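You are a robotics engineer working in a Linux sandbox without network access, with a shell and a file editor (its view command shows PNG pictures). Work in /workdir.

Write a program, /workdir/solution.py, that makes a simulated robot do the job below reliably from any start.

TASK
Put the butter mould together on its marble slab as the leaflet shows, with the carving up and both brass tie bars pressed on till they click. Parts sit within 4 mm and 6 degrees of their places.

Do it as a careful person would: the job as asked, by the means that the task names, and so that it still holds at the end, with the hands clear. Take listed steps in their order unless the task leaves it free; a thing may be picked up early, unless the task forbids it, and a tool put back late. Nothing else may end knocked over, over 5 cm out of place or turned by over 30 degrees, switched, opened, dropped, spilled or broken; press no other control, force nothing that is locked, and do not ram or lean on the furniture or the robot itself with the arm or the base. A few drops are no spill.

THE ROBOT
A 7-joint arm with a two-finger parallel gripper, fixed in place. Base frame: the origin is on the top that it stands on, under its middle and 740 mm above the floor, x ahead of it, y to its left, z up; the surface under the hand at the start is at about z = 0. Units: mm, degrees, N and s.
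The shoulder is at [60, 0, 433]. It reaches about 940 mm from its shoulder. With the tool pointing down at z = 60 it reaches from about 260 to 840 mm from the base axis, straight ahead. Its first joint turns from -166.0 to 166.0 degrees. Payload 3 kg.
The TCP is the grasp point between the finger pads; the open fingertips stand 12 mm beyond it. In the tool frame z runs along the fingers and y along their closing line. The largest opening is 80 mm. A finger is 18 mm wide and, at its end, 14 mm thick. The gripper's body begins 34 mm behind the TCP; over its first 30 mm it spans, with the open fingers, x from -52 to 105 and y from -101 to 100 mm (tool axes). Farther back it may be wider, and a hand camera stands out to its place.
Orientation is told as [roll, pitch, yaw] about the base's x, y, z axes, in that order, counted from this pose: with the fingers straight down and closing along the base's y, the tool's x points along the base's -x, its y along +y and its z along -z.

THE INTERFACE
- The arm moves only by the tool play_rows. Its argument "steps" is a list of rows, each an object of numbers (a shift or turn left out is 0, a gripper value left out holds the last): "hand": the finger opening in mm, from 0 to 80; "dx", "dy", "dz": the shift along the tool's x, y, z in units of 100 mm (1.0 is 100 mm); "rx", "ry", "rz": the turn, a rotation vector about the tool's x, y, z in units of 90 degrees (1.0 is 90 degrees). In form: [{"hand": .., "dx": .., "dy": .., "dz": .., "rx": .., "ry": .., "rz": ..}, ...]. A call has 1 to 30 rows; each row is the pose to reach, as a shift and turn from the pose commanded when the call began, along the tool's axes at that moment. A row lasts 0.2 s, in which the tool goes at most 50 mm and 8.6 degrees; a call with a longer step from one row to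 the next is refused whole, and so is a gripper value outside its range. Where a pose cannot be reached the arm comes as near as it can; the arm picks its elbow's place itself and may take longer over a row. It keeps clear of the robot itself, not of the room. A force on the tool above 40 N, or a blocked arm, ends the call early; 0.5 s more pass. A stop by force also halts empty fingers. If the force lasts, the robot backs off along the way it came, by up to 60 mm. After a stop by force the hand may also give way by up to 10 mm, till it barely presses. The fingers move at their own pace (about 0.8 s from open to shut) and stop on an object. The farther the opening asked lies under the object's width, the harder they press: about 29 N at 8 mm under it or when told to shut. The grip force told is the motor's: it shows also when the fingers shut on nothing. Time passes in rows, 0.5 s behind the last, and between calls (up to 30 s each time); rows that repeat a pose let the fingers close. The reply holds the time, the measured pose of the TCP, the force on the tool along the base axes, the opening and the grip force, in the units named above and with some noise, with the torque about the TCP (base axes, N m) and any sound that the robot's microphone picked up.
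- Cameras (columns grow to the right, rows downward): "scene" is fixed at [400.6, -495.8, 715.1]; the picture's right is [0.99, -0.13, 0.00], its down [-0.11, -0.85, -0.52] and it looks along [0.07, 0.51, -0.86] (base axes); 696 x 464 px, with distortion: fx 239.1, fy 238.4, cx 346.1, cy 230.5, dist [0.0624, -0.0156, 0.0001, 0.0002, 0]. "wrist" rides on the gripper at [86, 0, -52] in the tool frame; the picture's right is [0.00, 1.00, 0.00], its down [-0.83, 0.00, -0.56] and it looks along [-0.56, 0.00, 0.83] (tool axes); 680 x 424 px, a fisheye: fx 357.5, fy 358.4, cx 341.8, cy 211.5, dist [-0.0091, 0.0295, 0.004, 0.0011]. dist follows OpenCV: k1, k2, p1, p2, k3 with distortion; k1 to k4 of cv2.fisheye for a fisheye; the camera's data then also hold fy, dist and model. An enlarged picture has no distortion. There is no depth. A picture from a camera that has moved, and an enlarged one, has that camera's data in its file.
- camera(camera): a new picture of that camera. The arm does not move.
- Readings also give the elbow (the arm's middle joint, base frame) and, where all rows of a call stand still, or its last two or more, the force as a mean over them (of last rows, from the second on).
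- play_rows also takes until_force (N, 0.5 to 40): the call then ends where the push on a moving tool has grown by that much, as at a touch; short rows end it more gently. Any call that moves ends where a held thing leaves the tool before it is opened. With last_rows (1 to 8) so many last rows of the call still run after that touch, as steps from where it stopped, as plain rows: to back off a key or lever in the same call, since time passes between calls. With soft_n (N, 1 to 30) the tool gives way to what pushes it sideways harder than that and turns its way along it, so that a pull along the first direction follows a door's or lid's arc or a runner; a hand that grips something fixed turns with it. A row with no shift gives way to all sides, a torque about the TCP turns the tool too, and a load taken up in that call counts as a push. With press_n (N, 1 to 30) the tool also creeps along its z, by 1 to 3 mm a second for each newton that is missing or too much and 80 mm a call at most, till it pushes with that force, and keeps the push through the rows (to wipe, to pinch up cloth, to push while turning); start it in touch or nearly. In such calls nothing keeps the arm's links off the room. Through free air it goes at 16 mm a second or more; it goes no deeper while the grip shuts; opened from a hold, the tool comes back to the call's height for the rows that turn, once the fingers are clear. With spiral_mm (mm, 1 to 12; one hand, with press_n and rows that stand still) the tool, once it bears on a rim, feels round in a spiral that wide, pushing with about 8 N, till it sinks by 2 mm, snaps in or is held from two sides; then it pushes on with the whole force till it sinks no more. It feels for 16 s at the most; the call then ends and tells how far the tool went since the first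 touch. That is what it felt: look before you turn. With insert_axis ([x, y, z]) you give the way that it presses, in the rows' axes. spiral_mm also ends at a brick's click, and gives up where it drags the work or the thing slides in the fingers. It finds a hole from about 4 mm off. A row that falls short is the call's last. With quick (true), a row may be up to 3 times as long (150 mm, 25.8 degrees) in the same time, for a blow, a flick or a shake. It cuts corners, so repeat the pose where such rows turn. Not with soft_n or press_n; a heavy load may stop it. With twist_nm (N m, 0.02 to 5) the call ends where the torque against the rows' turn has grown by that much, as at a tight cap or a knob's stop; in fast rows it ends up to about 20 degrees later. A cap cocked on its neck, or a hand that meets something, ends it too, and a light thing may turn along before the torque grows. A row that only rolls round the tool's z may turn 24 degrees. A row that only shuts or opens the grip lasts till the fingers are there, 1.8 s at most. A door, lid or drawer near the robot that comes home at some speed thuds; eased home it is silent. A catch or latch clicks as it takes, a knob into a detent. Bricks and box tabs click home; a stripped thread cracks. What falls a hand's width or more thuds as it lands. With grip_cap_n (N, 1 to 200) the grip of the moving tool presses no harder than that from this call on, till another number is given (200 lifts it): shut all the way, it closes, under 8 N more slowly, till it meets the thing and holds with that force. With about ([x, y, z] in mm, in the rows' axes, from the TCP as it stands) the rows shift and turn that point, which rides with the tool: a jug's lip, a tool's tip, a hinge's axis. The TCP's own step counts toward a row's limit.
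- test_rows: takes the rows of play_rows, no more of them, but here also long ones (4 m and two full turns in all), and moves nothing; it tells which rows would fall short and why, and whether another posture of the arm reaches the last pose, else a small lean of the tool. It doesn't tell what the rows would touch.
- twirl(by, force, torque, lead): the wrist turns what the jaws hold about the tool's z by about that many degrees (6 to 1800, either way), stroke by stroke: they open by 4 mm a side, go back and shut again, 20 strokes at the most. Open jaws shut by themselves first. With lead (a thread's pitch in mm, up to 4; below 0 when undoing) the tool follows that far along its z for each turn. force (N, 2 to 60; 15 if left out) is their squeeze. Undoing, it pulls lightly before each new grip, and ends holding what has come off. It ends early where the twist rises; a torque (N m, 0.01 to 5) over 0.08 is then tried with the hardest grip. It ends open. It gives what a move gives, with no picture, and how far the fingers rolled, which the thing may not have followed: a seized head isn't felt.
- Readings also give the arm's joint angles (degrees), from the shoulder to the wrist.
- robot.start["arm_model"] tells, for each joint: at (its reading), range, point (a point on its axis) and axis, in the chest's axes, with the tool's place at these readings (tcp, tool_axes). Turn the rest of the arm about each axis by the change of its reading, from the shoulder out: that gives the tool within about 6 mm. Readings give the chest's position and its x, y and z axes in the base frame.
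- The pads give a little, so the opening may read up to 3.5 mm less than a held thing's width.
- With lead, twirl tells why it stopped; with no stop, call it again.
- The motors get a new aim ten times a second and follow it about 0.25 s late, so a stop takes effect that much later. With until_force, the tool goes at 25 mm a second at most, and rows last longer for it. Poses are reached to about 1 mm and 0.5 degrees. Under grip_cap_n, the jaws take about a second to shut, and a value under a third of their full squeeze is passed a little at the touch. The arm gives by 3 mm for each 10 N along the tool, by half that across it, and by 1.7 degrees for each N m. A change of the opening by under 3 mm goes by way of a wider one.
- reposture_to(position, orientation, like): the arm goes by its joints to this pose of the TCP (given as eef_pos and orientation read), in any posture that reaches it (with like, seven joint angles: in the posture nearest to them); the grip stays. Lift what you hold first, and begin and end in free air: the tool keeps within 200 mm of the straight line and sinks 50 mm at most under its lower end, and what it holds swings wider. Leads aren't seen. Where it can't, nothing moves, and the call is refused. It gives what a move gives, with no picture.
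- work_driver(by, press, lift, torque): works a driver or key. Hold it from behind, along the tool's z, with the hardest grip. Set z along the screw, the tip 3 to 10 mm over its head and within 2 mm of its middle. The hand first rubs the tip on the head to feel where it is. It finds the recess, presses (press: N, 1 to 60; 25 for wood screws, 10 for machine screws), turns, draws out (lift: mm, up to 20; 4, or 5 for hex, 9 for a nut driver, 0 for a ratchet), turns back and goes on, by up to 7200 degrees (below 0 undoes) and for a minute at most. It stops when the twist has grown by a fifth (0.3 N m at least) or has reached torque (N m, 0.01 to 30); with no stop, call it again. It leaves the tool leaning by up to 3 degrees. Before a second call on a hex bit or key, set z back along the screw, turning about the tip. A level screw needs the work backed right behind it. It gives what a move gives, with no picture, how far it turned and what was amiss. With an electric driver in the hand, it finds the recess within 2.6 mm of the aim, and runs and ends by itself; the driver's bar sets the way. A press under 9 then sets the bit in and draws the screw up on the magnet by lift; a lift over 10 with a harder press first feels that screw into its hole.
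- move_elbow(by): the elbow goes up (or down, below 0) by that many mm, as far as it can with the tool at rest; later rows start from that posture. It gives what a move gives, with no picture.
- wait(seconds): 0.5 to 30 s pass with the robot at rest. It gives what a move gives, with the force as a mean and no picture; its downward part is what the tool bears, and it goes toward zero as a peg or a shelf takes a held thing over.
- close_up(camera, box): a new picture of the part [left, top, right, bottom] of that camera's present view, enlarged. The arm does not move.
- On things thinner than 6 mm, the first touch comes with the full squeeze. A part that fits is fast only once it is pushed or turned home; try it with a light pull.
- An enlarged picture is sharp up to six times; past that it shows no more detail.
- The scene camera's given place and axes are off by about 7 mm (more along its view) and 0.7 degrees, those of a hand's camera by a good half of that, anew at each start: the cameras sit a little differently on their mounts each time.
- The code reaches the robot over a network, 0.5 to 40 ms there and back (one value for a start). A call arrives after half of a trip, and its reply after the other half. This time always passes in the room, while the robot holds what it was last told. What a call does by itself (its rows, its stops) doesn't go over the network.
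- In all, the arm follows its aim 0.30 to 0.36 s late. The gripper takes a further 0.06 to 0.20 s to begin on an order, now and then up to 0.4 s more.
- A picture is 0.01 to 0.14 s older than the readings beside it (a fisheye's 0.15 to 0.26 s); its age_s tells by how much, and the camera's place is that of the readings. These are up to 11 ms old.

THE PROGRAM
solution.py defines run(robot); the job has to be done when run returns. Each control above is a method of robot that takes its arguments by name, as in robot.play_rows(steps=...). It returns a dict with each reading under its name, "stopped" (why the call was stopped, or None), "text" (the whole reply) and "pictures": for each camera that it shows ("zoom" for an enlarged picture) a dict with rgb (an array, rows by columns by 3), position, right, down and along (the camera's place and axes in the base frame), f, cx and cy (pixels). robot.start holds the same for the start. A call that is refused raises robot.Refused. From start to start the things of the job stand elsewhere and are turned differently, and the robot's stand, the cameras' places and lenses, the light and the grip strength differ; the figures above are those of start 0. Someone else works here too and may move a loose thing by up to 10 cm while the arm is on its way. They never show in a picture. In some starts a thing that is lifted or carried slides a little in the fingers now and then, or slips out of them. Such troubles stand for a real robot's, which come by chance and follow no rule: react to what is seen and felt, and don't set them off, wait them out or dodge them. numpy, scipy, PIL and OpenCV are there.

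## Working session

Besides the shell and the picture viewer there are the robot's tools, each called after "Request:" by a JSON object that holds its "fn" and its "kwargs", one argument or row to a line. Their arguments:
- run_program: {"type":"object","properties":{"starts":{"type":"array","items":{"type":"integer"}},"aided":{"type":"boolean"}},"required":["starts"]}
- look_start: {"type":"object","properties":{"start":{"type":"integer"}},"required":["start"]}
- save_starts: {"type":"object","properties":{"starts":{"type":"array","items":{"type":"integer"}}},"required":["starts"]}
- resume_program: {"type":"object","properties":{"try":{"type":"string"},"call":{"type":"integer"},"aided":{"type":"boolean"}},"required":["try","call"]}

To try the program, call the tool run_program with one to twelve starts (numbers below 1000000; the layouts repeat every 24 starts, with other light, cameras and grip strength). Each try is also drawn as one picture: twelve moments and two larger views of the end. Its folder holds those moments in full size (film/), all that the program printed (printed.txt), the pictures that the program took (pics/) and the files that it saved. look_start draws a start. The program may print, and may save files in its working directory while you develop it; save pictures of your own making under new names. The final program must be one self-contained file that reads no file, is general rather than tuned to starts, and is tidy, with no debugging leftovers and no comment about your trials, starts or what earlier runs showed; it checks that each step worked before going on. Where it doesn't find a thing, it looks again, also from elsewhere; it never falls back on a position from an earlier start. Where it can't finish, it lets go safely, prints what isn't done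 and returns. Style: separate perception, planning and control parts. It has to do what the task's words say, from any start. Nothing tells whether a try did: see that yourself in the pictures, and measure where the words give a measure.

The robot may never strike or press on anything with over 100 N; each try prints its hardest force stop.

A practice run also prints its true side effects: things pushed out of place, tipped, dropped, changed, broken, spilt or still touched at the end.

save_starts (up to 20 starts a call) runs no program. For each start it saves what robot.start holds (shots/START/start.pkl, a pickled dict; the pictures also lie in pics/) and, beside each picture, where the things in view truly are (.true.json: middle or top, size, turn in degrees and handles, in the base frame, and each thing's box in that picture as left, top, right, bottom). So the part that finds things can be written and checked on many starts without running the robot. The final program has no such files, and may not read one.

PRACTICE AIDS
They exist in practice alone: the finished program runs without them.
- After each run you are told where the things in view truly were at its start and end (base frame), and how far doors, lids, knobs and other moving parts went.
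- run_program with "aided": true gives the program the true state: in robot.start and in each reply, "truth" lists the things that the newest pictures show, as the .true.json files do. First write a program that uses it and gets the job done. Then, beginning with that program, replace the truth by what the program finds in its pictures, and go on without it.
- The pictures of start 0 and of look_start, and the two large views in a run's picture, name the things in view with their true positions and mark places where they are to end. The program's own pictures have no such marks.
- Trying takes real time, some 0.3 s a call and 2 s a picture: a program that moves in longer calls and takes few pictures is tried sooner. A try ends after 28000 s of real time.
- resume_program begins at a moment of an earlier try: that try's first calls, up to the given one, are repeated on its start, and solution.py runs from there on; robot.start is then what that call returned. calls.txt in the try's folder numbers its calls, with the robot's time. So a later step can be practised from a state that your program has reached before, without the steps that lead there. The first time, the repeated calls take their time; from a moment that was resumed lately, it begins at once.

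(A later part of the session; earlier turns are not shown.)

```bash
cd /workdir && ls && cat build.sh && wc -l src/*.py && cat src/a_geometry.py src/b_models.py
```

```text
build.sh
cal.pkl
colstat.py
dbg.py
dev.py
dev_col.py
dev_det.py
dev_dims.py
dev_dims2.py
dev_fit0.py
dev_fit1.py
dev_looks.py
dev_maps.py
dev_maps2.py
dev_plan.py
dev_press.py
dev_press2.py
dev_probe.py
dev_reach.py
dev_route.py
dev_touch.py
dev_truth.py
dev_why.py
ed.py
explore_survey.py
kin0.py
lib0.py
mont.py
phys1.py
pics
probe1.py
probe2.py
runs
shots
showsurvey.py
solution.py
src
src_v1
src_v2
start0
summ.py
t1.py
t2.py
t3.py
t4.py
v
#!/bin/bash
# build.sh [extra dev files]
cd /workdir; LC_ALL=C; export LC_ALL
cat $(ls src/*.py | sort) "$@" > solution.py && (cd /tmp && python3 -c "import sys; sys.path.insert(0,'/workdir'); import solution") && wc -l solution.py
   164 src/a_geometry.py
   193 src/b_models.py
   315 src/c_vision.py
   192 src/ca_fallen.py
   435 src/d_scene.py
   531 src/e_planning.py
   288 src/f_control.py
   293 src/g_job.py
  2411 total
"""Assembles the butter mould on its marble slab, in the order of the leaflet.

The file has five parts: geometry and part models, perception, planning, control, and the job itself.
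Lengths are in mm, angles in degrees, forces in N.  A pose is a 4x4 matrix in the base frame.
"""
import copy
import itertools
from contextlib import contextmanager
from dataclasses import dataclass, field, replace

import cv2
import numpy as np
from scipy import fft, ndimage
from scipy.spatial.transform import Rotation

# ======================================================================================
# Geometry
# ======================================================================================

TOOL_DOWN = np.diag([-1.0, 1.0, -1.0, 1.0])
UP = np.array([0.0, 0.0, 1.0])


def shift(x=0.0, y=0.0, z=0.0):
    pose = np.eye(4)
    pose[:3, 3] = x, y, z
    return pose


def turn(x=0.0, y=0.0, z=0.0):
    """The pose turned by a rotation vector."""
    pose = np.eye(4)
    pose[:3, :3] = cv2.Rodrigues(np.radians([x, y, z], dtype=float))[0]
    return pose


def flat_pose(x, y, z, yaw):
    return shift(x, y, z) @ turn(z=yaw)


def nudge(twist):
    """The pose for three shifts and a rotation vector."""
    return shift(*twist[:3]) @ turn(*twist[3:])


def inverse(pose):
    back = np.eye(4)
    back[:3, :3] = pose[:3, :3].T
    back[:3, 3] = -pose[:3, :3].T @ pose[:3, 3]
    return back


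def nudged(pose, twist, pivot):
    """A pose shifted along and turned about the axes `pivot`, which are given in its own frame."""
    return pose @ pivot @ nudge(twist) @ inverse(pivot)


def transform(pose, points):
    return np.asarray(points, float) @ pose[:3, :3].T + pose[:3, 3]


def rotation_vector(pose):
    return Rotation.from_matrix(pose[:3, :3]).as_rotvec(degrees=True)


def yaw_of(pose):
    return np.degrees(np.arctan2(pose[1, 0], pose[0, 0]))


def lean_of(tool):
    """The angle between the fingers and the way down."""
    return np.degrees(np.arccos(np.clip(-tool[2, 2], -1, 1)))


def wrap(angle, period=360.0):
    return (angle + period / 2) % period - period / 2


def gap(first, second):
    """Distance and angle between two poses."""
    step = inverse(first) @ second
    return np.linalg.norm(step[:3, 3]), np.linalg.norm(rotation_vector(step))


def is_near(first, second, distance, angle):
    apart, turned = gap(first, second)
    return apart < distance and turned < angle


def blend(first, second, share):
    step = inverse(first) @ second
    return first @ shift(*(share * step[:3, 3])) @ turn(*(share * rotation_vector(step)))


def unit(vectors):
    vectors = np.asarray(vectors, float)
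    return vectors / np.maximum(np.linalg.norm(vectors, axis=-1, keepdims=True), 1e-9)


@dataclass
class Box:
    """A block with its middle at the origin of `pose`."""
    pose: np.ndarray
    half: np.ndarray

    @staticmethod
    def spanning(xs, ys, zs):
        low, high = np.array([sorted(xs), sorted(ys), sorted(zs)], float).T
        return Box(shift(*(low + high) / 2), (high - low) / 2)

    def moved(self, pose):
        return Box(pose @ self.pose, self.half)

    def corners(self):
        return transform(self.pose, np.array(list(itertools.product((-1, 1), repeat=3))) * self.half)

    def distance(self, points):
        """Signed distance of the points from the surface."""
        beyond = np.abs(transform(inverse(self.pose), points)) - self.half
        return np.linalg.norm(np.maximum(beyond, 0), axis=-1) + np.minimum(beyond.max(axis=-1), 0)

    def entry(self, eye, points, margin=0.0):
        """At what share of its length each line from `eye` through a point enters the block, grown by `margin`."""
        back = inverse(self.pose)
        origin = transform(back, eye)
        ray = transform(back, points) - origin
        ray[np.abs(ray) < 1e-9] = 1e-9
        first, second = (-self.half - margin - origin) / ray, (self.half + margin - origin) / ray
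        enter = np.maximum.reduce(np.moveaxis(np.minimum(first, second), -1, 0).copy())
        leave = np.minimum.reduce(np.moveaxis(np.maximum(first, second), -1, 0).copy())
        return np.where((enter < leave) & (leave > 0), enter, np.inf)

    def hides(self, eye, points, margin):
        return self.entry(eye, points, margin) < 1


def moved(blocks, pose):
    return [block.moved(pose) for block in blocks]


def corners_of(blocks):
    return np.concatenate([block.corners() for block in blocks])


def lowest(blocks):
    return min(block.pose[2, 3] - np.abs(block.pose[2, :3]) @ block.half for block in blocks)


def separation(first, second):
    """A lower bound on the distance between two lists of blocks; negative where they overlap."""
    if not first or not second:
        return np.inf
    poses = [np.array([block.pose for block in blocks]) for blocks in (first, second)]
    halves = [np.array([block.half for block in blocks]) for blocks in (first, second)]
    own, other = np.broadcast_arrays(poses[0][:, None, :3, :3].swapaxes(-1, -2),
                                     poses[1][None, :, :3, :3].swapaxes(-1, -2))
    crossed = np.cross(own[:, :, :, None], other[:, :, None]).reshape(len(first), len(second), 9, 3)
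    axes = np.concatenate([own, other, crossed], axis=2)
    length = np.linalg.norm(axes, axis=-1)
    offset = poses[1][None, :, None, :3, 3] - poses[0][:, None, None, :3, 3]
    apart = np.abs((axes * offset).sum(axis=-1))
    apart -= (np.abs(axes @ own.swapaxes(-1, -2)) * halves[0][:, None, None]).sum(axis=-1)
    apart -= (np.abs(axes @ other.swapaxes(-1, -2)) * halves[1][None, :, None]).sum(axis=-1)
    return np.where(length > 1e-3, apart / np.maximum(length, 1e-3), -np.inf).max(axis=-1).min()


# ======================================================================================
# Models.  A part's frame has its origin in the middle of its underside, x along its length.
# ======================================================================================

SLAB_TOP = 24.0
PLATE_HEIGHT = 16.0
BOARD_HEIGHT = 52.0
STAND_FLOOR = 6.0
POST_X, POST_Y, POST_TOP = 75.0, 39.0, 85.0
GROOVE_X = 60.0
KNOB_HEIGHT, KNOB_RADIUS = 62.0, 16.8
EDGE_SPACING = 2.0


@dataclass(eq=False)
class Shape:
    """A thing's size, colour and solid blocks, and the lines that pictures are matched against.

    Each entry of `edges` is a point, the edge's direction and the normals of its two faces.
    Each entry of `rods` is a point on the axis of an upright round rod, and the rod's radius.
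    """
    name: str
    size: tuple
    material: str
    blocks: list
    rounding: float = 0.3
    edges: np.ndarray = field(default_factory=lambda: np.zeros((0, 4, 3)))
    rods: np.ndarray = field(default_factory=lambda: np.zeros((0, 4)))
    knob: tuple = None                              # the height, radius and half height of an ellipsoid on the z axis
    members: list = field(default_factory=list)     # other shapes that are fixed to it, each with its pose
    reversible: bool = False                        # whether it is the same upside down

    def middle(self):
        return shift(z=self.size[2] / 2)

    def turned(self, pose, heading):
        """The pose after a turn about the shape's own middle."""
        return pose @ self.middle() @ heading @ inverse(self.middle())

    def righted(self, pose):
        return self.turned(pose, turn(y=180)) if self.reversible and pose[2, 2] < 0 else pose

    def resting(self, heading):
        """The pose, with this heading, at which it touches the table and has its middle over the origin."""
        pose = heading @ inverse(self.middle())
        return shift(z=-lowest(moved(self.blocks, pose))) @ pose

    def add_edge(self, start, end, face, other_face):
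        start, end = np.array(start, float), np.array(end, float)
        count = max(1, int(np.linalg.norm(end - start) / EDGE_SPACING))
        points = start + np.outer((np.arange(count) + 0.5) / count, end - start)
        self.edges = np.r_[self.edges, [[point, unit(end - start), face, other_face] for point in points]]

    def add_prism(self, outline, low, high):
        """The edges of an upright prism over a counter-clockwise outline."""
        corners = np.array([(x, y, 0.0) for x, y in outline])
        normals = np.cross(unit(np.roll(corners, -1, axis=0) - corners), UP)
        for i, corner in enumerate(corners):
            following = corners[(i + 1) % len(corners)]
            inset = unit(following - corner) * 0.5
            self.add_edge(corner + inset + high * UP, following - inset + high * UP, UP, normals[i])
            self.add_edge(corner + inset + low * UP, following - inset + low * UP, -UP, normals[i])
            if np.cross(normals[i - 1], normals[i])[2] > 0:
                self.add_edge(corner + (low + 1) * UP, corner + (high - 1) * UP, normals[i - 1], normals[i])

    def add_drawing(self, outline, height):
        """Lines on a level face."""
        corners = np.array([(x, y, height) for x, y in outline], float)
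        for corner, following in zip(corners, np.roll(corners, -1, axis=0)):
            self.add_edge(corner, following, UP, UP)

    def add_rod(self, x, y, radius, low, high):
        self.rods = np.r_[self.rods, [(x, y, z, radius) for z in np.arange(low, high, EDGE_SPACING)]]


def rectangle(length, width):
    return [(x * length / 2, y * width / 2) for x, y in ((-1, -1), (1, -1), (1, 1), (-1, 1))]


def block_shape(name, length, width, height, material, outline=None, **options):
    block = Box.spanning((-length / 2, length / 2), (-width / 2, width / 2), (0, height))
    shape = Shape(name, (length, width, height), material, [block], **options)
    shape.add_prism(outline or rectangle(length, width), 0, height)
    return shape


def slab_shape():
    shape = block_shape("marble slab", 220, 140, SLAB_TOP, "marble", rounding=1.5)
    for x, y in rectangle(2 * POST_X, 2 * POST_Y):
        shape.blocks.append(Box.spanning((x - 3, x + 3), (y - 3, y + 3), (SLAB_TOP, POST_TOP)))
        shape.add_rod(x, y, 3.0, POST_TOP - 40, POST_TOP - 4)
    return shape


def plate_shape():
    """A carved line runs round the top."""
    shape = block_shape("carved plate", 108, 58, PLATE_HEIGHT, "wood")
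    shape.add_drawing(rectangle(99.8, 49.4), PLATE_HEIGHT)
    shape.add_drawing(rectangle(97.0, 46.6), PLATE_HEIGHT)
    return shape


def side_board_shape():
    """The grooves are in the +y face; the holes for the posts are countersunk."""
    inner, outer = GROOVE_X - 5.8, GROOVE_X + 5.8
    half = [(85, -9), (85, 9), (outer, 9), (outer, 4), (inner, 4), (inner, 9)]
    outline = half + [(-x, y) for x, y in half[::-1]]
    shape = block_shape("side board", 170, 18, BOARD_HEIGHT, "wood", outline, reversible=True)
    lands = ((-85, -outer), (-inner, inner), (outer, 85))
    shape.blocks = [Box.spanning(xs, ys, (0, BOARD_HEIGHT))
                    for xs, ys in [((-85, 85), (-9, 4))] + [(land, (-9, 9)) for land in lands]]
    angles = np.radians(np.arange(0, 360, 30))
    for x in (-POST_X, POST_X):
        shape.add_drawing(zip(x + 4.9 * np.cos(angles), 4.9 * np.sin(angles)), BOARD_HEIGHT)
    return shape


def press_shape():
    shape = block_shape("butter press", 108, 57.4, 11.8, "wood", rounding=0.8)
    shape.blocks += [Box.spanning((-r, r), (-r, r), zs) for r, zs in ((9, (10, 50)), (15, (50, 74)))]
    shape.knob = (KNOB_HEIGHT, KNOB_RADIUS, 13.0)
    return shape


def stand_shape():
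    """A floor with rows of ribs, between which the boards stand."""
    shape = Shape("board stand", (190, 90, 18), "any wood", [Box.spanning((-95, 95), (-45, 45), (0, 18))])
    shape.add_prism(rectangle(190, 90), 0, STAND_FLOOR)
    for x, y in itertools.product((-85, -59, -33, -7, 19, 37, 63, 81), (-27.5, 27.5)):
        shape.add_prism(np.add(rectangle(6, 35), (x, y)), STAND_FLOOR, 18)
    return shape


SLAB = slab_shape()
PLATE = plate_shape()
SIDE = side_board_shape()
END = block_shape("end board", 68, 10, BOARD_HEIGHT, "dark wood", reversible=True)
BAR = block_shape("tie bar", 96, 16, 16, "brass")
PRESS = press_shape()
STAND = stand_shape()

# The turns that leave a part's outline as it is, and the dark marks that tell its faces apart: the normal of
# their face, their two places, places that are bare, and how far round each place the shade is taken.
LOOKALIKES = {SIDE: [turn(), turn(z=180)], END: [turn()], PRESS: [turn()], PLATE: [turn(), turn(x=180)],
              BAR: [turn(x=roll) for roll in (0, 90, 180, 270)]}
MARKS = {PLATE: (UP, [(x, 0, PLATE_HEIGHT) for x in (-33, 33)],
                 [(x, y, PLATE_HEIGHT) for y in (-14, 14) for x in (-33, 33)], 2.5),
         BAR: (-UP, [(x, 0, 0) for x in (-POST_Y, POST_Y)], [(x, 0, 0) for x in (-28, 28)], 1.2)}

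# A part that has fallen over is brought upright again, if need be by way of standing on its end.
UPRIGHT, ON_END, LYING = range(3)
HEADINGS = (turn(), turn(y=180), turn(y=90), turn(y=-90), turn(x=90), turn(x=-90))


def attitude(shape, pose):
    if shape.righted(pose)[2, 2] > 0.75:
        return UPRIGHT
    return ON_END if abs(pose[2, 0]) > 0.75 and shape is not PRESS else LYING


def rests(shape):
    """The ways in which a part can be set on the table, the most upright first."""
    return sorted(map(shape.resting, HEADINGS[:1] if shape.knob else HEADINGS), key=lambda pose: attitude(shape, pose))


RESTS = {shape: rests(shape) for shape in LOOKALIKES}


# The leaflet's frame has its origin in the middle of its foot line; it leans back toward +y, where the wall is.
LEAFLET = Shape("leaflet", (420, 190, 265), "paper",
                [Box.spanning((-210, 210), (0, 100), (0, 306)).moved(turn(x=-30)),
                 Box.spanning((-210, 210), (130, 200), (0, 265)),
                 Box.spanning((-1500, 1500), (212, 600), (0, 360))])

# The hand is given in the tool frame, the robot's foot in the base frame.
FINGERTIP = 12.0
WIDEST = 80.0
CAMERA = shift(86, 0, -52) @ turn(y=-34.1) @ turn(z=90)
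HAND_BODY = [Box.spanning((-24, 24), (-101, 101), (-60, -34)), Box.spanning((-32, 32), (-101, 101), (-100, -60)),
             Box.spanning((-52, -30), (-18, 18), (-102, -56)), Box.spanning((72, 106), (-14, 14), (-80, -42)),
             Box.spanning((30, 90), (-10, 10), (-102, -66)), Box.spanning((-46, 46), (-104, 104), (-150, -100))]
ROBOT_FOOT = [Box.spanning((-215, 146), (-130, 215), (75, 100)), Box.spanning((-100, 100), (-100, 100), (0, 75)),
              Box.spanning((-100, 148), (-95, 95), (100, 400))]
OVER_SLAB = Box.spanning((-105, 105), (-65, 65), (SLAB_TOP, 200))
TABLE = Box.spanning((-2000, 2000), (-2000, 2000), (-100, 0))


def finger_blocks(opening):
    layers = ((14, FINGERTIP, -12), (20, -12, -22), (26, -22, -34))
    return [Box.spanning((-9, 9), (side * opening / 2, side * (opening / 2 + thickness)), (low, high))
            for side in (-1, 1) for thickness, low, high in layers]
```

```bash
cd /workdir && cat src/c_vision.py
```

```text
# ======================================================================================
# Perception: pictures, colours and edge matching
# ======================================================================================


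class Lens:
    """What is learnt about one camera during the job: its mounting error and its colour cast."""

    def __init__(self):
        self.mount = np.zeros(6)
        self.table = np.log([84.0, 96.0, 82.0])

    def learn_table(self, views):
        logs = np.log(np.concatenate([view.rgb[::4, ::4].reshape(-1, 3) for view in views]) + 4)
        green = (logs[:, 0] < logs[:, 1] - 0.04) & (logs[:, 2] < logs[:, 1] + 0.02)
        if green.any():
            level = np.median(logs[green, 1])
            self.table = level + np.median(logs[green] - logs[green, 1:2], axis=0)


class View:
    """One picture with its camera."""

    def __init__(self, picture, lens, covers=()):
        self.lens = lens
        self.covers = list(covers)
        self.rgb = cv2.GaussianBlur(np.asarray(picture["rgb"], np.float32), (0, 0), 0.7)
        self.height, self.width = self.rgb.shape[:2]
        self.focal = np.array([picture["f"], picture.get("fy", picture["f"])], float)
        self.centre = np.array([picture["cx"], picture["cy"]], float)
        self.fisheye = np.array(picture["dist"], float) if picture.get("model") == "fisheye" else None
        left, _, right = np.linalg.svd(np.column_stack([picture["right"], picture["down"], picture["along"]]))
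        self.given = shift(*picture["position"])
        self.given[:3, :3] = left @ right

    def behind(self, blocks):
        """The same view with more things in the way."""
        view = copy.copy(self)
        view.covers = self.covers + list(blocks)
        return view

    def pose(self, mount=None):
        return self.given @ nudge(self.lens.mount if mount is None else mount)

    def eye(self):
        return self.pose()[:3, 3]

    def project(self, points, mount=None):
        local = transform(inverse(self.pose(mount)), points)
        depth = np.maximum(local[..., 2:], 1e-3)
        if self.fisheye is None:
            return self.centre + self.focal * local[..., :2] / depth
        radius = np.maximum(np.linalg.norm(local[..., :2], axis=-1, keepdims=True), 1e-6)
        return self.centre + self.focal * local[..., :2] * (self.bend(np.arctan2(radius, depth)) / radius)

    def bend(self, angle):
        return angle * np.polyval(np.r_[self.fisheye[::-1], 1], angle * angle)

    def rays(self, pixels):
        """The directions in which pixels of a fisheye picture look."""
        flat, angles = (pixels - self.centre) / self.focal, np.linspace(0, 1.4, 100)
        angle = np.interp(np.linalg.norm(flat, axis=-1, keepdims=True), self.bend(angles), angles)
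        return np.concatenate([np.sin(angle) * unit(flat), np.cos(angle)], axis=-1) @ self.pose()[:3, :3].T

    def contains(self, pixels, border=2.0):
        return ((pixels >= border) & (pixels <= np.array([self.width, self.height]) - 1 - border)).all(axis=-1)

    def sees(self, points, blocks=(), margin=1.0):
        seen = self.contains(self.project(points))
        eye = self.eye()
        for block in itertools.chain(self.covers, blocks):
            seen &= ~block.hides(eye, points, margin)
        return seen

    def colours(self, pixels):
        """The colours at a two-dimensional array of pixel places."""
        return cv2.remap(self.rgb, pixels.astype(np.float32), None, cv2.INTER_LINEAR, borderMode=cv2.BORDER_REPLICATE)


def ramp(value, low, high):
    return np.clip((value - low) / (high - low), 0, 1)


def likeness(material, colours, lens):
    """How much (0 to 1) the colours look like a material, judged against the green of the table."""
    red, light, blue = np.moveaxis(np.log(colours + 4) - lens.table.astype(np.float32), -1, 0)
    red, blue = red - light, blue - light
    glare = ramp(np.maximum(colours[..., 0], colours[..., 1]), 235, 250)
    if material == "table":
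        return ramp(red, 0.11, 0.06) * ramp(blue, -0.2, -0.12) * (1 - glare)
    if material == "marble":
        return ramp(red, 0.04, 0.1) * ramp(red, 0.28, 0.22) * ramp(blue, 0.0, 0.06)
    if material == "paper":
        return ramp(red, 0.07, 0.11) * ramp(red, 0.28, 0.22) * ramp(blue, -0.08, -0.02) * ramp(light, -0.1, 0.2)
    if material == "brass":
        return ramp(red, 0.0, 0.1) * ramp(blue, -0.16, -0.26)
    if material == "dark wood":
        return ramp(red, 0.18, 0.26) * ramp(red + 2 * blue, 0.05, 0.35) * ramp(light, 0.25, -0.05)
    wood = np.maximum(ramp(red, 0.18, 0.26), glare * ramp(blue, 0.12, 0.05)) * ramp(blue, -0.3, -0.2)
    return wood * ramp(light, -0.1, 0.2) if material == "light wood" else wood


class EdgeProbe:
    """How strongly a picture changes along a line across each visible edge point of a part."""

    STEP = 0.5

    def __init__(self, view, shape, pose, reach, blocks=()):
        self.view = view
        eye = transform(inverse(pose), view.eye())
        lines = [self._edges(shape, eye, view.focal[0]), self._rods(shape, eye)]
        lines += [self._knob(*shape.knob, eye)] if shape.knob else []
        points, along, across, outline = (np.concatenate(part) for part in zip(*lines))
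        keep = view.sees(transform(pose, points), blocks)
        self.points, self.outline = points[keep], outline[keep]
        self.count = len(self.points)
        if not self.count:
            return

        self.pixels = view.project(transform(pose, self.points))
        tangent = unit(view.project(transform(pose, self.points + along[keep])) - self.pixels)
        outward = view.project(transform(pose, self.points + across[keep])) - self.pixels
        self.normals = tangent[:, ::-1] * (-1, 1)
        self.scale = (self.normals * outward).sum(axis=1)
        self.normals *= np.sign(self.scale)[:, None]
        self.scale = np.abs(self.scale)
        self._measure(shape.material, tangent, reach)

    @staticmethod
    def _edges(shape, eye, focal):
        """The edges that face the eye: points, directions, outward directions, and which are on the outline."""
        points, along, face, other = np.moveaxis(shape.edges, 1, 0)
        sight = unit(eye - points)
        facing = np.stack([(face * sight).sum(axis=1), (other * sight).sum(axis=1)])
        outline, drawn = facing.min(axis=0) <= 0, (face == other).all(axis=1)
        across = unit(np.cross(along, sight))
        across *= np.sign((across * (face + other)).sum(axis=1, keepdims=True) + 1e-9)
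        keep = (facing.max(axis=0) > 0) & (np.abs((along * sight).sum(axis=1)) < 0.95)
        keep &= ~((facing > 0) & (facing < 0.06)).any(axis=0)
        keep &= ~drawn | (focal * facing[0] > 2.2 * np.linalg.norm(eye - points, axis=1))
        for block in shape.blocks:
            keep &= ~block.hides(eye, points, -0.2)
        rounded = shape.rounding * (np.where(outline[:, None], across, unit(face + other)) - face - other)
        return (points + rounded * ~drawn[:, None])[keep], along[keep], across[keep], outline[keep]

    @staticmethod
    def _rods(shape, eye):
        """The same for both flanks of the rods."""
        rods = shape.rods[np.abs(unit(eye - shape.rods[:, :3])[:, 2]) < 0.97]
        across = unit(np.cross(UP, eye - rods[:, :3]))
        rods, across = np.r_[rods, rods], np.r_[across, -across]
        return rods[:, :3] + rods[:, 3:] * across, np.tile(UP, (len(rods), 1)), across, np.ones(len(rods), bool)

    @staticmethod
    def _knob(height, radius, half_height, eye):
        """The same for the outline of a knob."""
        radii = np.array([radius, radius, half_height])
        sight = (eye - height * UP) / radii
        first = unit(np.cross(sight, (0.6, 0.8, 0)))
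        angles = np.linspace(0, 2 * np.pi, 48, endpoint=False)[:, None]
        ring = np.cos(angles) * first + np.sin(angles) * np.cross(unit(sight), first)
        rim = sight / (sight @ sight) + np.sqrt(1 - 1 / (sight @ sight)) * ring
        return height * UP + rim * radii, unit(np.cross(sight, ring) * radii), unit(rim / radii), np.ones(48, bool)

    def _measure(self, material, tangent, reach):
        """Edge strength (0 to 1) over the offsets, in pixels; the part's colour must lie just inside."""
        self.half = int(np.ceil((reach * self.scale.max() + 4) / self.STEP))
        self.offsets = np.arange(-self.half, self.half + 1) * self.STEP
        line = self.pixels[:, None] + self.offsets[:, None] * self.normals[:, None]
        colours = np.mean([self.view.colours(line + k * (self.scale[:, None] * tangent)[:, None])
                           for k in np.linspace(-0.8, 0.8, 5)], axis=0)
        change = ndimage.gaussian_filter1d(colours, 1.5, axis=1, order=1) / self.STEP
        grey = change.mean(axis=2, keepdims=True)
        self.change = np.linalg.norm(grey + 2.5 * (change - grey), axis=2) / np.sqrt(3)
        contrast = self.change / (20 + np.median(colours.mean(axis=2), axis=1, keepdims=True))
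        inside = np.roll(likeness(material, colours, self.view.lens), 5, axis=1)
        self.strength = contrast ** 2 / (contrast ** 2 + 0.02 ** 2) * (0.25 + 0.75 * inside)
        self.strength *= self.view.contains(line)
        self.peaks = (self.change >= np.roll(self.change, 1, axis=1)) & (self.change > np.roll(self.change, -1, axis=1))
        self.peaks[:, :2] = self.peaks[:, -2:] = False

    def displacement(self, pose, mount=None):
        """How far, in pixels, each edge point lies along its line when the part has this pose."""
        return ((self.view.project(transform(pose, self.points), mount) - self.pixels) * self.normals).sum(axis=1)

    def votes(self, trials, slope, slack):
        """For each trial step of the pose, the sum of the edge strengths near where it puts the points."""
        width = int(2 * slack * np.median(self.scale) / self.STEP) | 1
        ridge = ndimage.maximum_filter1d(self.strength * self.peaks, width, axis=1)
        ridge = ndimage.uniform_filter1d(ridge, width, axis=1)
        return sum(line.take(np.rint(trials @ rate / self.STEP).astype(int) + self.half, mode="clip")
                   for line, rate in zip(ridge, slope))

    def match(self, displacement, tolerance):
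        """The offset and the strength of the best edge near each displacement."""
        spread = np.maximum(tolerance * self.scale, 1.0)[:, None]
        merit = self.peaks * self.strength * np.sqrt(self.change)
        merit = merit * np.exp(-0.5 * ((self.offsets - displacement[:, None]) / spread) ** 2)
        rows, best = np.arange(self.count), np.clip(merit.argmax(axis=1), 1, 2 * self.half - 1)
        before, here, after = (self.change[rows, best + k] for k in (-1, 0, 1))
        fraction = np.clip(0.5 * (before - after) / np.minimum(before - 2 * here + after, -1e-6), -1, 1)
        found = self.offsets[best] + fraction * self.STEP
        near = np.clip(1 - ((found - displacement) / (2 * spread[:, 0])) ** 2, 0, 1) ** 2
        return found, self.strength[rows, best] * self.peaks[rows, best] * near


def slopes(function, size):
    """The value of a function at zero and its derivatives there."""
    value = function(np.zeros(size))
    return value, np.stack([(function(0.01 * step) - value) / 0.01 for step in np.eye(size)], axis=-1)


@dataclass
class Fit:
    pose: np.ndarray
    support: float = 0.0        # share of the visible edge points that found an edge in the pictures
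    count: int = 0              # visible edge points
    doubt: float = np.inf       # how far the part's corners could be off, given the edges that were found


def make_probes(views, shape, pose, reach, blocks):
    members, probes = [(shape, np.eye(4))] + shape.members, []
    for index, (member, seat) in enumerate(members):
        others = [block for other, place in members[:index] + members[index + 1:]
                  for block in moved(other.blocks, pose @ place)]
        for view in views:
            probes.append(EdgeProbe(view, member, pose @ seat, reach, list(blocks) + others))
            probes[-1].points = transform(seat, probes[-1].points)
    return [probe for probe in probes if probe.count]


def search_pose(shape, pose, views, ranges, blocks=(), pivot=np.eye(4)):
    """The pose, within `ranges` (three shifts and three turns about `pivot`), whose edges get the most votes."""
    ranges = np.array(ranges, float)
    lever = np.r_[1, 1, 1, np.full(3, np.radians(shape.size[0] / 2))]
    travel = ranges * lever
    probes = make_probes(views, shape, pose, np.linalg.norm(travel[:3]) + travel[3:].max(), blocks)
    if not probes:
        return pose
    step = max(0.8, (np.prod(2 * travel[travel > 0]) / 6000) ** (1 / np.count_nonzero(travel)))
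    axes = [np.linspace(-r, r, 2 * int(np.ceil(t / step)) + 1) for r, t in zip(ranges, travel)]
    trials = np.stack(np.meshgrid(*axes), axis=-1).reshape(-1, 6).astype(np.float32)
    votes = 0
    for probe in probes:
        _, slope = slopes(lambda twist: probe.displacement(nudged(pose, twist, pivot)), 6)
        votes = votes + probe.votes(trials, slope.astype(np.float32), 0.6 * step)
    votes = votes * (1 - 0.03 * np.linalg.norm(trials / np.maximum(ranges, 1e-6), axis=1))
    return nudged(pose, trials[votes.argmax()], pivot)


def refine_pose(shape, pose, views, freedom, blocks=(), pivot=np.eye(4)):
    """Pulls the model's edges onto the pictures' edges; `freedom` is the expected error of each coordinate."""
    probes = make_probes(views, shape, pose, 4.0, blocks)
    if not probes:
        return Fit(pose)
    stiffness = np.diag(1 / np.maximum(np.array(freedom, float), 1e-3) ** 2)
    total = np.zeros(6)
    for tolerance in (1.5, 1.0, 0.7, 0.5, 0.4, 0.4):
        normal, pull, weights = stiffness.copy(), -stiffness @ total, []
        for probe in probes:
            value, slope = slopes(lambda twist: probe.displacement(nudged(pose, twist, pivot)), 6)
            found, weight = probe.match(value, tolerance)
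            weights.append(weight)
            weight = weight * np.where(probe.outline, 1.0, 0.5) / (1.0 + (0.7 * probe.scale) ** 2)
            normal += slope.T @ (slope * weight[:, None])
            pull += slope.T @ (weight * (found - value))
        twist = np.linalg.solve(normal, pull)
        pose, total = nudged(pose, twist, pivot), total + twist
    lever = np.r_[1, 1, 1, np.full(3, np.radians(shape.size[0] / 2))]
    doubt = np.sqrt(np.diag(np.linalg.inv(normal))) * lever
    weights = np.concatenate(weights)
    return Fit(pose, float(weights.mean()), len(weights), float(doubt.max()))


def fit_lying(shape, pose, views, reach, blocks=()):
    """Locates a thing whose height and tilt are known."""
    swing = min(20.0, 0.7 * np.degrees(reach / (shape.size[0] / 2)))
    level = shape.middle() @ turn(*-rotation_vector(pose))
    pose = search_pose(shape, pose, views, (reach, reach, 0, 0, 0, swing), blocks, level)
    return refine_pose(shape, pose, views, (10, 10, 0, 0, 0, 10), blocks, level)


def calibrate_mount(slab_pose, views, blocks=()):
    """Finds the slab's pose, and the camera's mounting error, from views of the slab from several sides."""
    lens = views[0].lens
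    stiffness = np.diag(1 / np.array([20, 20, 10, 4, 4, 8, 0.5, 0.5, 0.5]) ** 2)
    planar = [0, 1, 5]

    def displacement(probe, step):
        twist = np.zeros(6)
        twist[planar] = step[:3]
        return probe.displacement(slab_pose @ nudge(twist), lens.mount + step[3:])

    for tolerance in (2.0, 1.0, 0.6, 0.5, 0.5):
        normal, pull = stiffness.copy(), -stiffness @ np.r_[0, 0, 0, lens.mount]
        weights = []
        for view in views:
            guess = slab_pose
            if tolerance > 0.9:
                guess = search_pose(SLAB, guess, [view], (7 * tolerance, 7 * tolerance, 0, 0, 0, 2), blocks)
                guess = refine_pose(SLAB, guess, [view], (5, 5, 8, 0, 0, 2), blocks).pose
            for probe in make_probes([view], SLAB, guess, 4.0, blocks):
                found, weight = probe.match(np.zeros(probe.count), min(tolerance, 1.0))
                weights.append(weight)
                weight = weight * np.where(probe.outline, 1.0, 0.3) / (1.0 + (0.7 * probe.scale) ** 2)
                value, slope = slopes(lambda step: displacement(probe, step), 9)
                normal += slope.T @ (slope * weight[:, None])
                pull += slope.T @ (weight * (found - value))
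        step = np.linalg.solve(normal, pull)
        slab_pose = slab_pose @ flat_pose(step[0], step[1], 0, step[2])
        lens.mount = lens.mount + step[3:]
    weights = np.concatenate(weights)
    return Fit(slab_pose, float(weights.mean()), len(weights), 0.0)
```

```bash
cd /workdir && cat src/ca_fallen.py
```

```text
# ======================================================================================
# Perception: parts that may lie in any way
# ======================================================================================


class Clues:
    """What one view tells about a part that is sought near a place.

    The picture is redrawn without distortion, at one pixel to the mm at that place.
    """

    RADIUS = 250

    def __init__(self, view, place, material, things):
        eye = view.eye()
        along = unit(place - eye)
        right = unit(np.cross(view.pose()[:3, 1], along))
        camera = shift(*eye)
        camera[:3, :3] = np.column_stack([right, np.cross(along, right), along])
        self.eye, self.focal, self.back = eye, np.linalg.norm(place - eye), inverse(camera)

        line = np.arange(-self.RADIUS, self.RADIUS) / self.focal
        ends = transform(camera, np.stack(np.meshgrid(line, line, [1.0]), axis=-1)[:, :, 0])
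        pixels = view.project(ends)
        colours = view.colours(pixels)
        depth, alike = self._known(ends[::2, ::2], view.covers, material, things)
        self.depth = cv2.resize(depth, pixels.shape[:2], interpolation=cv2.INTER_NEAREST) * view.contains(pixels)
        like = likeness(material, colours, view.lens)
        self.fill = like * (1 - 0.7 * cv2.resize(alike, pixels.shape[:2])) - (1 - like)
        self.edges = self._edges(colours)
        self.maps = None

    def _known(self, ends, covers, material, things):
        """The depth of the known things, and where they have a colour like the part's."""
        depth, alike = np.full(ends.shape[:2], 2000.0), np.zeros(ends.shape[:2])
        blocks = [(block, False) for block in covers]
        blocks += [(block, thing.shape.material.split()[-1] in material)
                   for thing in things for block in thing.blocks()]
        for block, similar in blocks:
            entry = block.entry(self.eye, ends, 1.0)
            alike[entry < depth] = similar
            depth = np.minimum(depth, entry)
        return depth.astype(np.float32), alike.astype(np.float32)

    @staticmethod
    def _edges(colours):
        """Edge strength (0 to 1), and its product with the cosine and the sine of twice the edge normal's angle."""
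        grey = colours.mean(axis=2, keepdims=True)
        vivid = (grey + 2.5 * (colours - grey)) / np.sqrt(3)
        down, across = np.gradient(vivid, axis=(0, 1)) / (20 + cv2.blur(grey, (9, 9)))[..., None]
        terms = np.dstack([across ** 2 + down ** 2, across ** 2 - down ** 2, 2 * across * down])
        terms = cv2.GaussianBlur(terms.reshape(*colours.shape[:2], 3, 3).sum(axis=3), (0, 0), 0.8)
        return terms / (terms[..., :1] + 0.025 ** 2)

    def focus(self, blur):
        """Sets how far off, in pixels, an edge may be and still count."""
        edges = cv2.GaussianBlur(self.edges, (0, 0), blur)
        fill = cv2.GaussianBlur(self.fill, (0, 0), blur) - 0.5 * edges[..., 0]
        self.maps = np.dstack([self.depth, fill, edges[..., 1:] * np.hypot(1, blur / 2)]).astype(np.float32)

    def project(self, poses, points):
        """Pixels and depths of a part's points, for many poses."""
        poses = (self.back @ poses).astype(np.float32)
        local = points.astype(np.float32) @ poses[:, :3, :3].swapaxes(1, 2) + poses[:, None, :3, 3]
        local[..., :2] = local[..., :2] * (np.float32(self.focal) / local[..., 2:]) + self.RADIUS
        return local

    def read(self, spots):
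        """The maps at some pixels; zero where the spots are hidden."""
        values = cv2.remap(self.maps, np.ascontiguousarray(spots[..., :2]), None, cv2.INTER_NEAREST)
        return values[..., 1:] * (values[..., :1] + 4 > spots[..., 2:])

    def score(self, poses, half, inner):
        """How well the part's colour fills its outline and edges lie along those of its main block."""
        fill = self.read(self.project(poses, inner))[..., 0].mean(axis=1)
        sides = [(axis, np.insert(signs, axis, 0)) for axis in range(3) for signs in rectangle(2, 2)]
        ends = np.array([(signs + way * np.eye(3)[axis]) * half for way in (-1, 1) for axis, signs in sides])
        first, second = np.split(self.project(poses, ends), 2, axis=1)
        eyes = np.einsum("nji,nj->ni", poses[:, :3, :3], self.eye - poses[:, :3, 3])
        facing = np.stack([(eyes * signs > half).any(axis=1) for _, signs in sides], axis=1)
        shares = np.linspace(0.08, 0.92, 8, dtype=np.float32)[:, None]
        spots = first[:, :, None] + shares * (second - first)[:, :, None]
        found = self.read(spots.reshape(len(poses), -1, 3)).reshape(spots.shape).mean(axis=2)
        x, y = np.moveaxis(second - first, -1, 0)[:2]
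        length = np.hypot(x, y) + 1e-3
        along = ((y * y - x * x) * found[..., 1] - 2 * x * y * found[..., 2]) / length
        return 0.6 * fill + (along * facing).sum(axis=1) / (length * facing).sum(axis=1).clip(1)


class Hunt:
    """Searches all the ways in which a part could lie near a place, among the known things."""

    REACH = 190
    INSET = 2.5

    def __init__(self, shape, place, views, things):
        self.shape, self.place = shape, place
        self.clues = [Clues(view, place, shape.material, things) for view in views]
        self.half = np.array(shape.size) / 2
        self.random = np.random.default_rng(0)
        blocks = [Box(np.eye(4), self.half)] + moved(shape.blocks[1:] if shape.knob else [], inverse(shape.middle()))
        self.inner = np.concatenate([self._grid(block) for block in blocks])

        line = np.arange(-Clues.RADIUS, Clues.RADIUS, 2.0)
        ground = np.stack(np.meshgrid(place[0] + line, place[1] + line, [0.0], indexing="ij"), axis=-1)[:, :, 0]
        self.ground = np.zeros(ground.shape[:2] + (2,))     # how low a part can sink, and how high it can rest
        for thing in things:
            for block in thing.blocks():
                top = 1e5 * (1 - block.entry(place * (1, 1, 0) + 1e5 * UP, ground))
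                sink = np.minimum(top, STAND_FLOOR) if thing.shape is STAND else top
                self.ground = np.maximum(self.ground, np.dstack([sink, top]))

    def _grid(self, block):
        lines = [np.linspace(-1, 1, int(half / 11) + 2) * (half - self.INSET) for half in block.half]
        return transform(block.pose, list(itertools.product(*lines)))

    def gaps(self, poses):
        """For each pose, the heights of its inner points over the ground."""
        points = self.inner @ poses[:, :3, :3].swapaxes(1, 2) + poses[:, None, :3, 3]
        cells = ((points[..., :2] - self.place[:2] + Clues.RADIUS + 1) / 2).astype(int).clip(0, len(self.ground) - 1)
        return points[..., 2:] - self.ground[cells[..., 0], cells[..., 1]] - self.INSET

    def scores(self, poses):
        """Poses are those of the part's middle.  It can neither sink into things nor hang in the air."""
        scores = []
        for some in np.array_split(poses, len(poses) // 2000 + 1):
            gaps = self.gaps(some)
            sunk, hanging = ramp(-gaps[..., 0], 1, 6).mean(axis=1), ramp(gaps[..., 1].min(axis=1), 5, 40)
            scores.append(np.mean([clues.score(some, self.half, self.inner) for clues in self.clues], axis=0)
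                          - 1.5 * sunk - 0.5 * hanging)
        return np.concatenate(scores)

    def seeds(self, count):
        """Random resting poses whose middles show the part's colour."""
        poses = np.tile(np.eye(4), (count, 1, 1))
        leans = self.random.normal(0, 20, (count, 3)) * (self.random.random((count, 1)) < 0.4)
        spins = np.outer(self.random.uniform(0, 360, count), UP)
        headings = np.array(HEADINGS)[self.random.integers(len(HEADINGS), size=count), :3, :3]
        poses[:, :3, :3] = (Rotation.from_rotvec(spins, degrees=True) * Rotation.from_rotvec(leans, degrees=True)
                            ).as_matrix() @ headings

        spots = self.place * (1, 1, 0) + self.random.uniform((-self.REACH, -self.REACH, 3), (self.REACH, self.REACH, 110),
                                                             (30000, 3))
        fill = np.mean([clues.read(clues.project(np.eye(4)[None], spots))[0, :, 0] for clues in self.clues], axis=0)
        odds = np.exp(7 * fill)
        poses[:, :2, 3] = spots[self.random.choice(len(spots), count, p=odds / odds.sum()), :2]
        gaps = self.gaps(poses)
        share = self.random.choice([0.0, 0.15], count)
        rests = np.sort(gaps, axis=1)[np.arange(count), (share * gaps.shape[1]).astype(int)]
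        poses[:, 2, 3] = -np.where(self.random.random(count) < 0.3, rests[:, 0], rests[:, 1])
        return poses

    def climb(self, poses, rounds, tries, strides):
        """Improves each pose by random steps, half of which keep its height and its tilt."""
        scores, rows = self.scores(poses), np.arange(len(poses))
        levers = np.sqrt(self.half @ self.half - self.half ** 2) + (20 if self.shape.knob else 0)
        for _ in range(rounds):
            trials = np.repeat(poses, tries, axis=0)
            steps = self.random.normal(size=(len(trials), 6)) * np.exp(self.random.uniform(*np.log(strides), (len(trials), 1)))
            spins = np.einsum("nij,nj->ni", trials[:, :3, :3], steps[:, 3:] / levers)
            steps[::2, 2] = spins[::2, :2] = 0
            trials[:, :3, 3] += steps[:, :3]
            trials[:, :3, :3] = Rotation.from_rotvec(spins).as_matrix() @ trials[:, :3, :3]
            merits = self.scores(trials).reshape(len(poses), tries)
            best = rows * tries + merits.argmax(axis=1)
            poses = np.where((merits.max(axis=1) > scores)[:, None, None], trials[best], poses)
            scores = np.maximum(scores, merits.max(axis=1))
        return poses, scores

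    def distinct(self, poses, scores, count):
        """The best poses that differ from each other in the room that they take up."""
        forms = np.c_[poses[:, :3, 3], (poses[:, :3, :3] * self.half @ poses[:, :3, :3].swapaxes(1, 2)).reshape(-1, 9)]
        if self.shape.knob:
            forms = np.c_[forms, 20 * poses[:, :3, 2]]
        chosen, left = [], np.argsort(-scores)
        while len(left) and len(chosen) < count:
            chosen.append(left[0])
            left = left[np.linalg.norm(forms[left] - forms[left[0]], axis=1) > 8]
        return poses[chosen]

    def best(self, count):
        """The likeliest poses of the part."""
        for clues in self.clues:
            clues.focus(3.0)
        poses = self.seeds(30000)
        poses = self.distinct(poses, self.scores(poses), 200)
        poses = self.distinct(*self.climb(poses, 14, 12, (1.5, 10)), 30)
        for clues in self.clues:
            clues.focus(1.2)
        return self.distinct(*self.climb(poses, 20, 24, (0.4, 5)), count) @ inverse(self.shape.middle())
```

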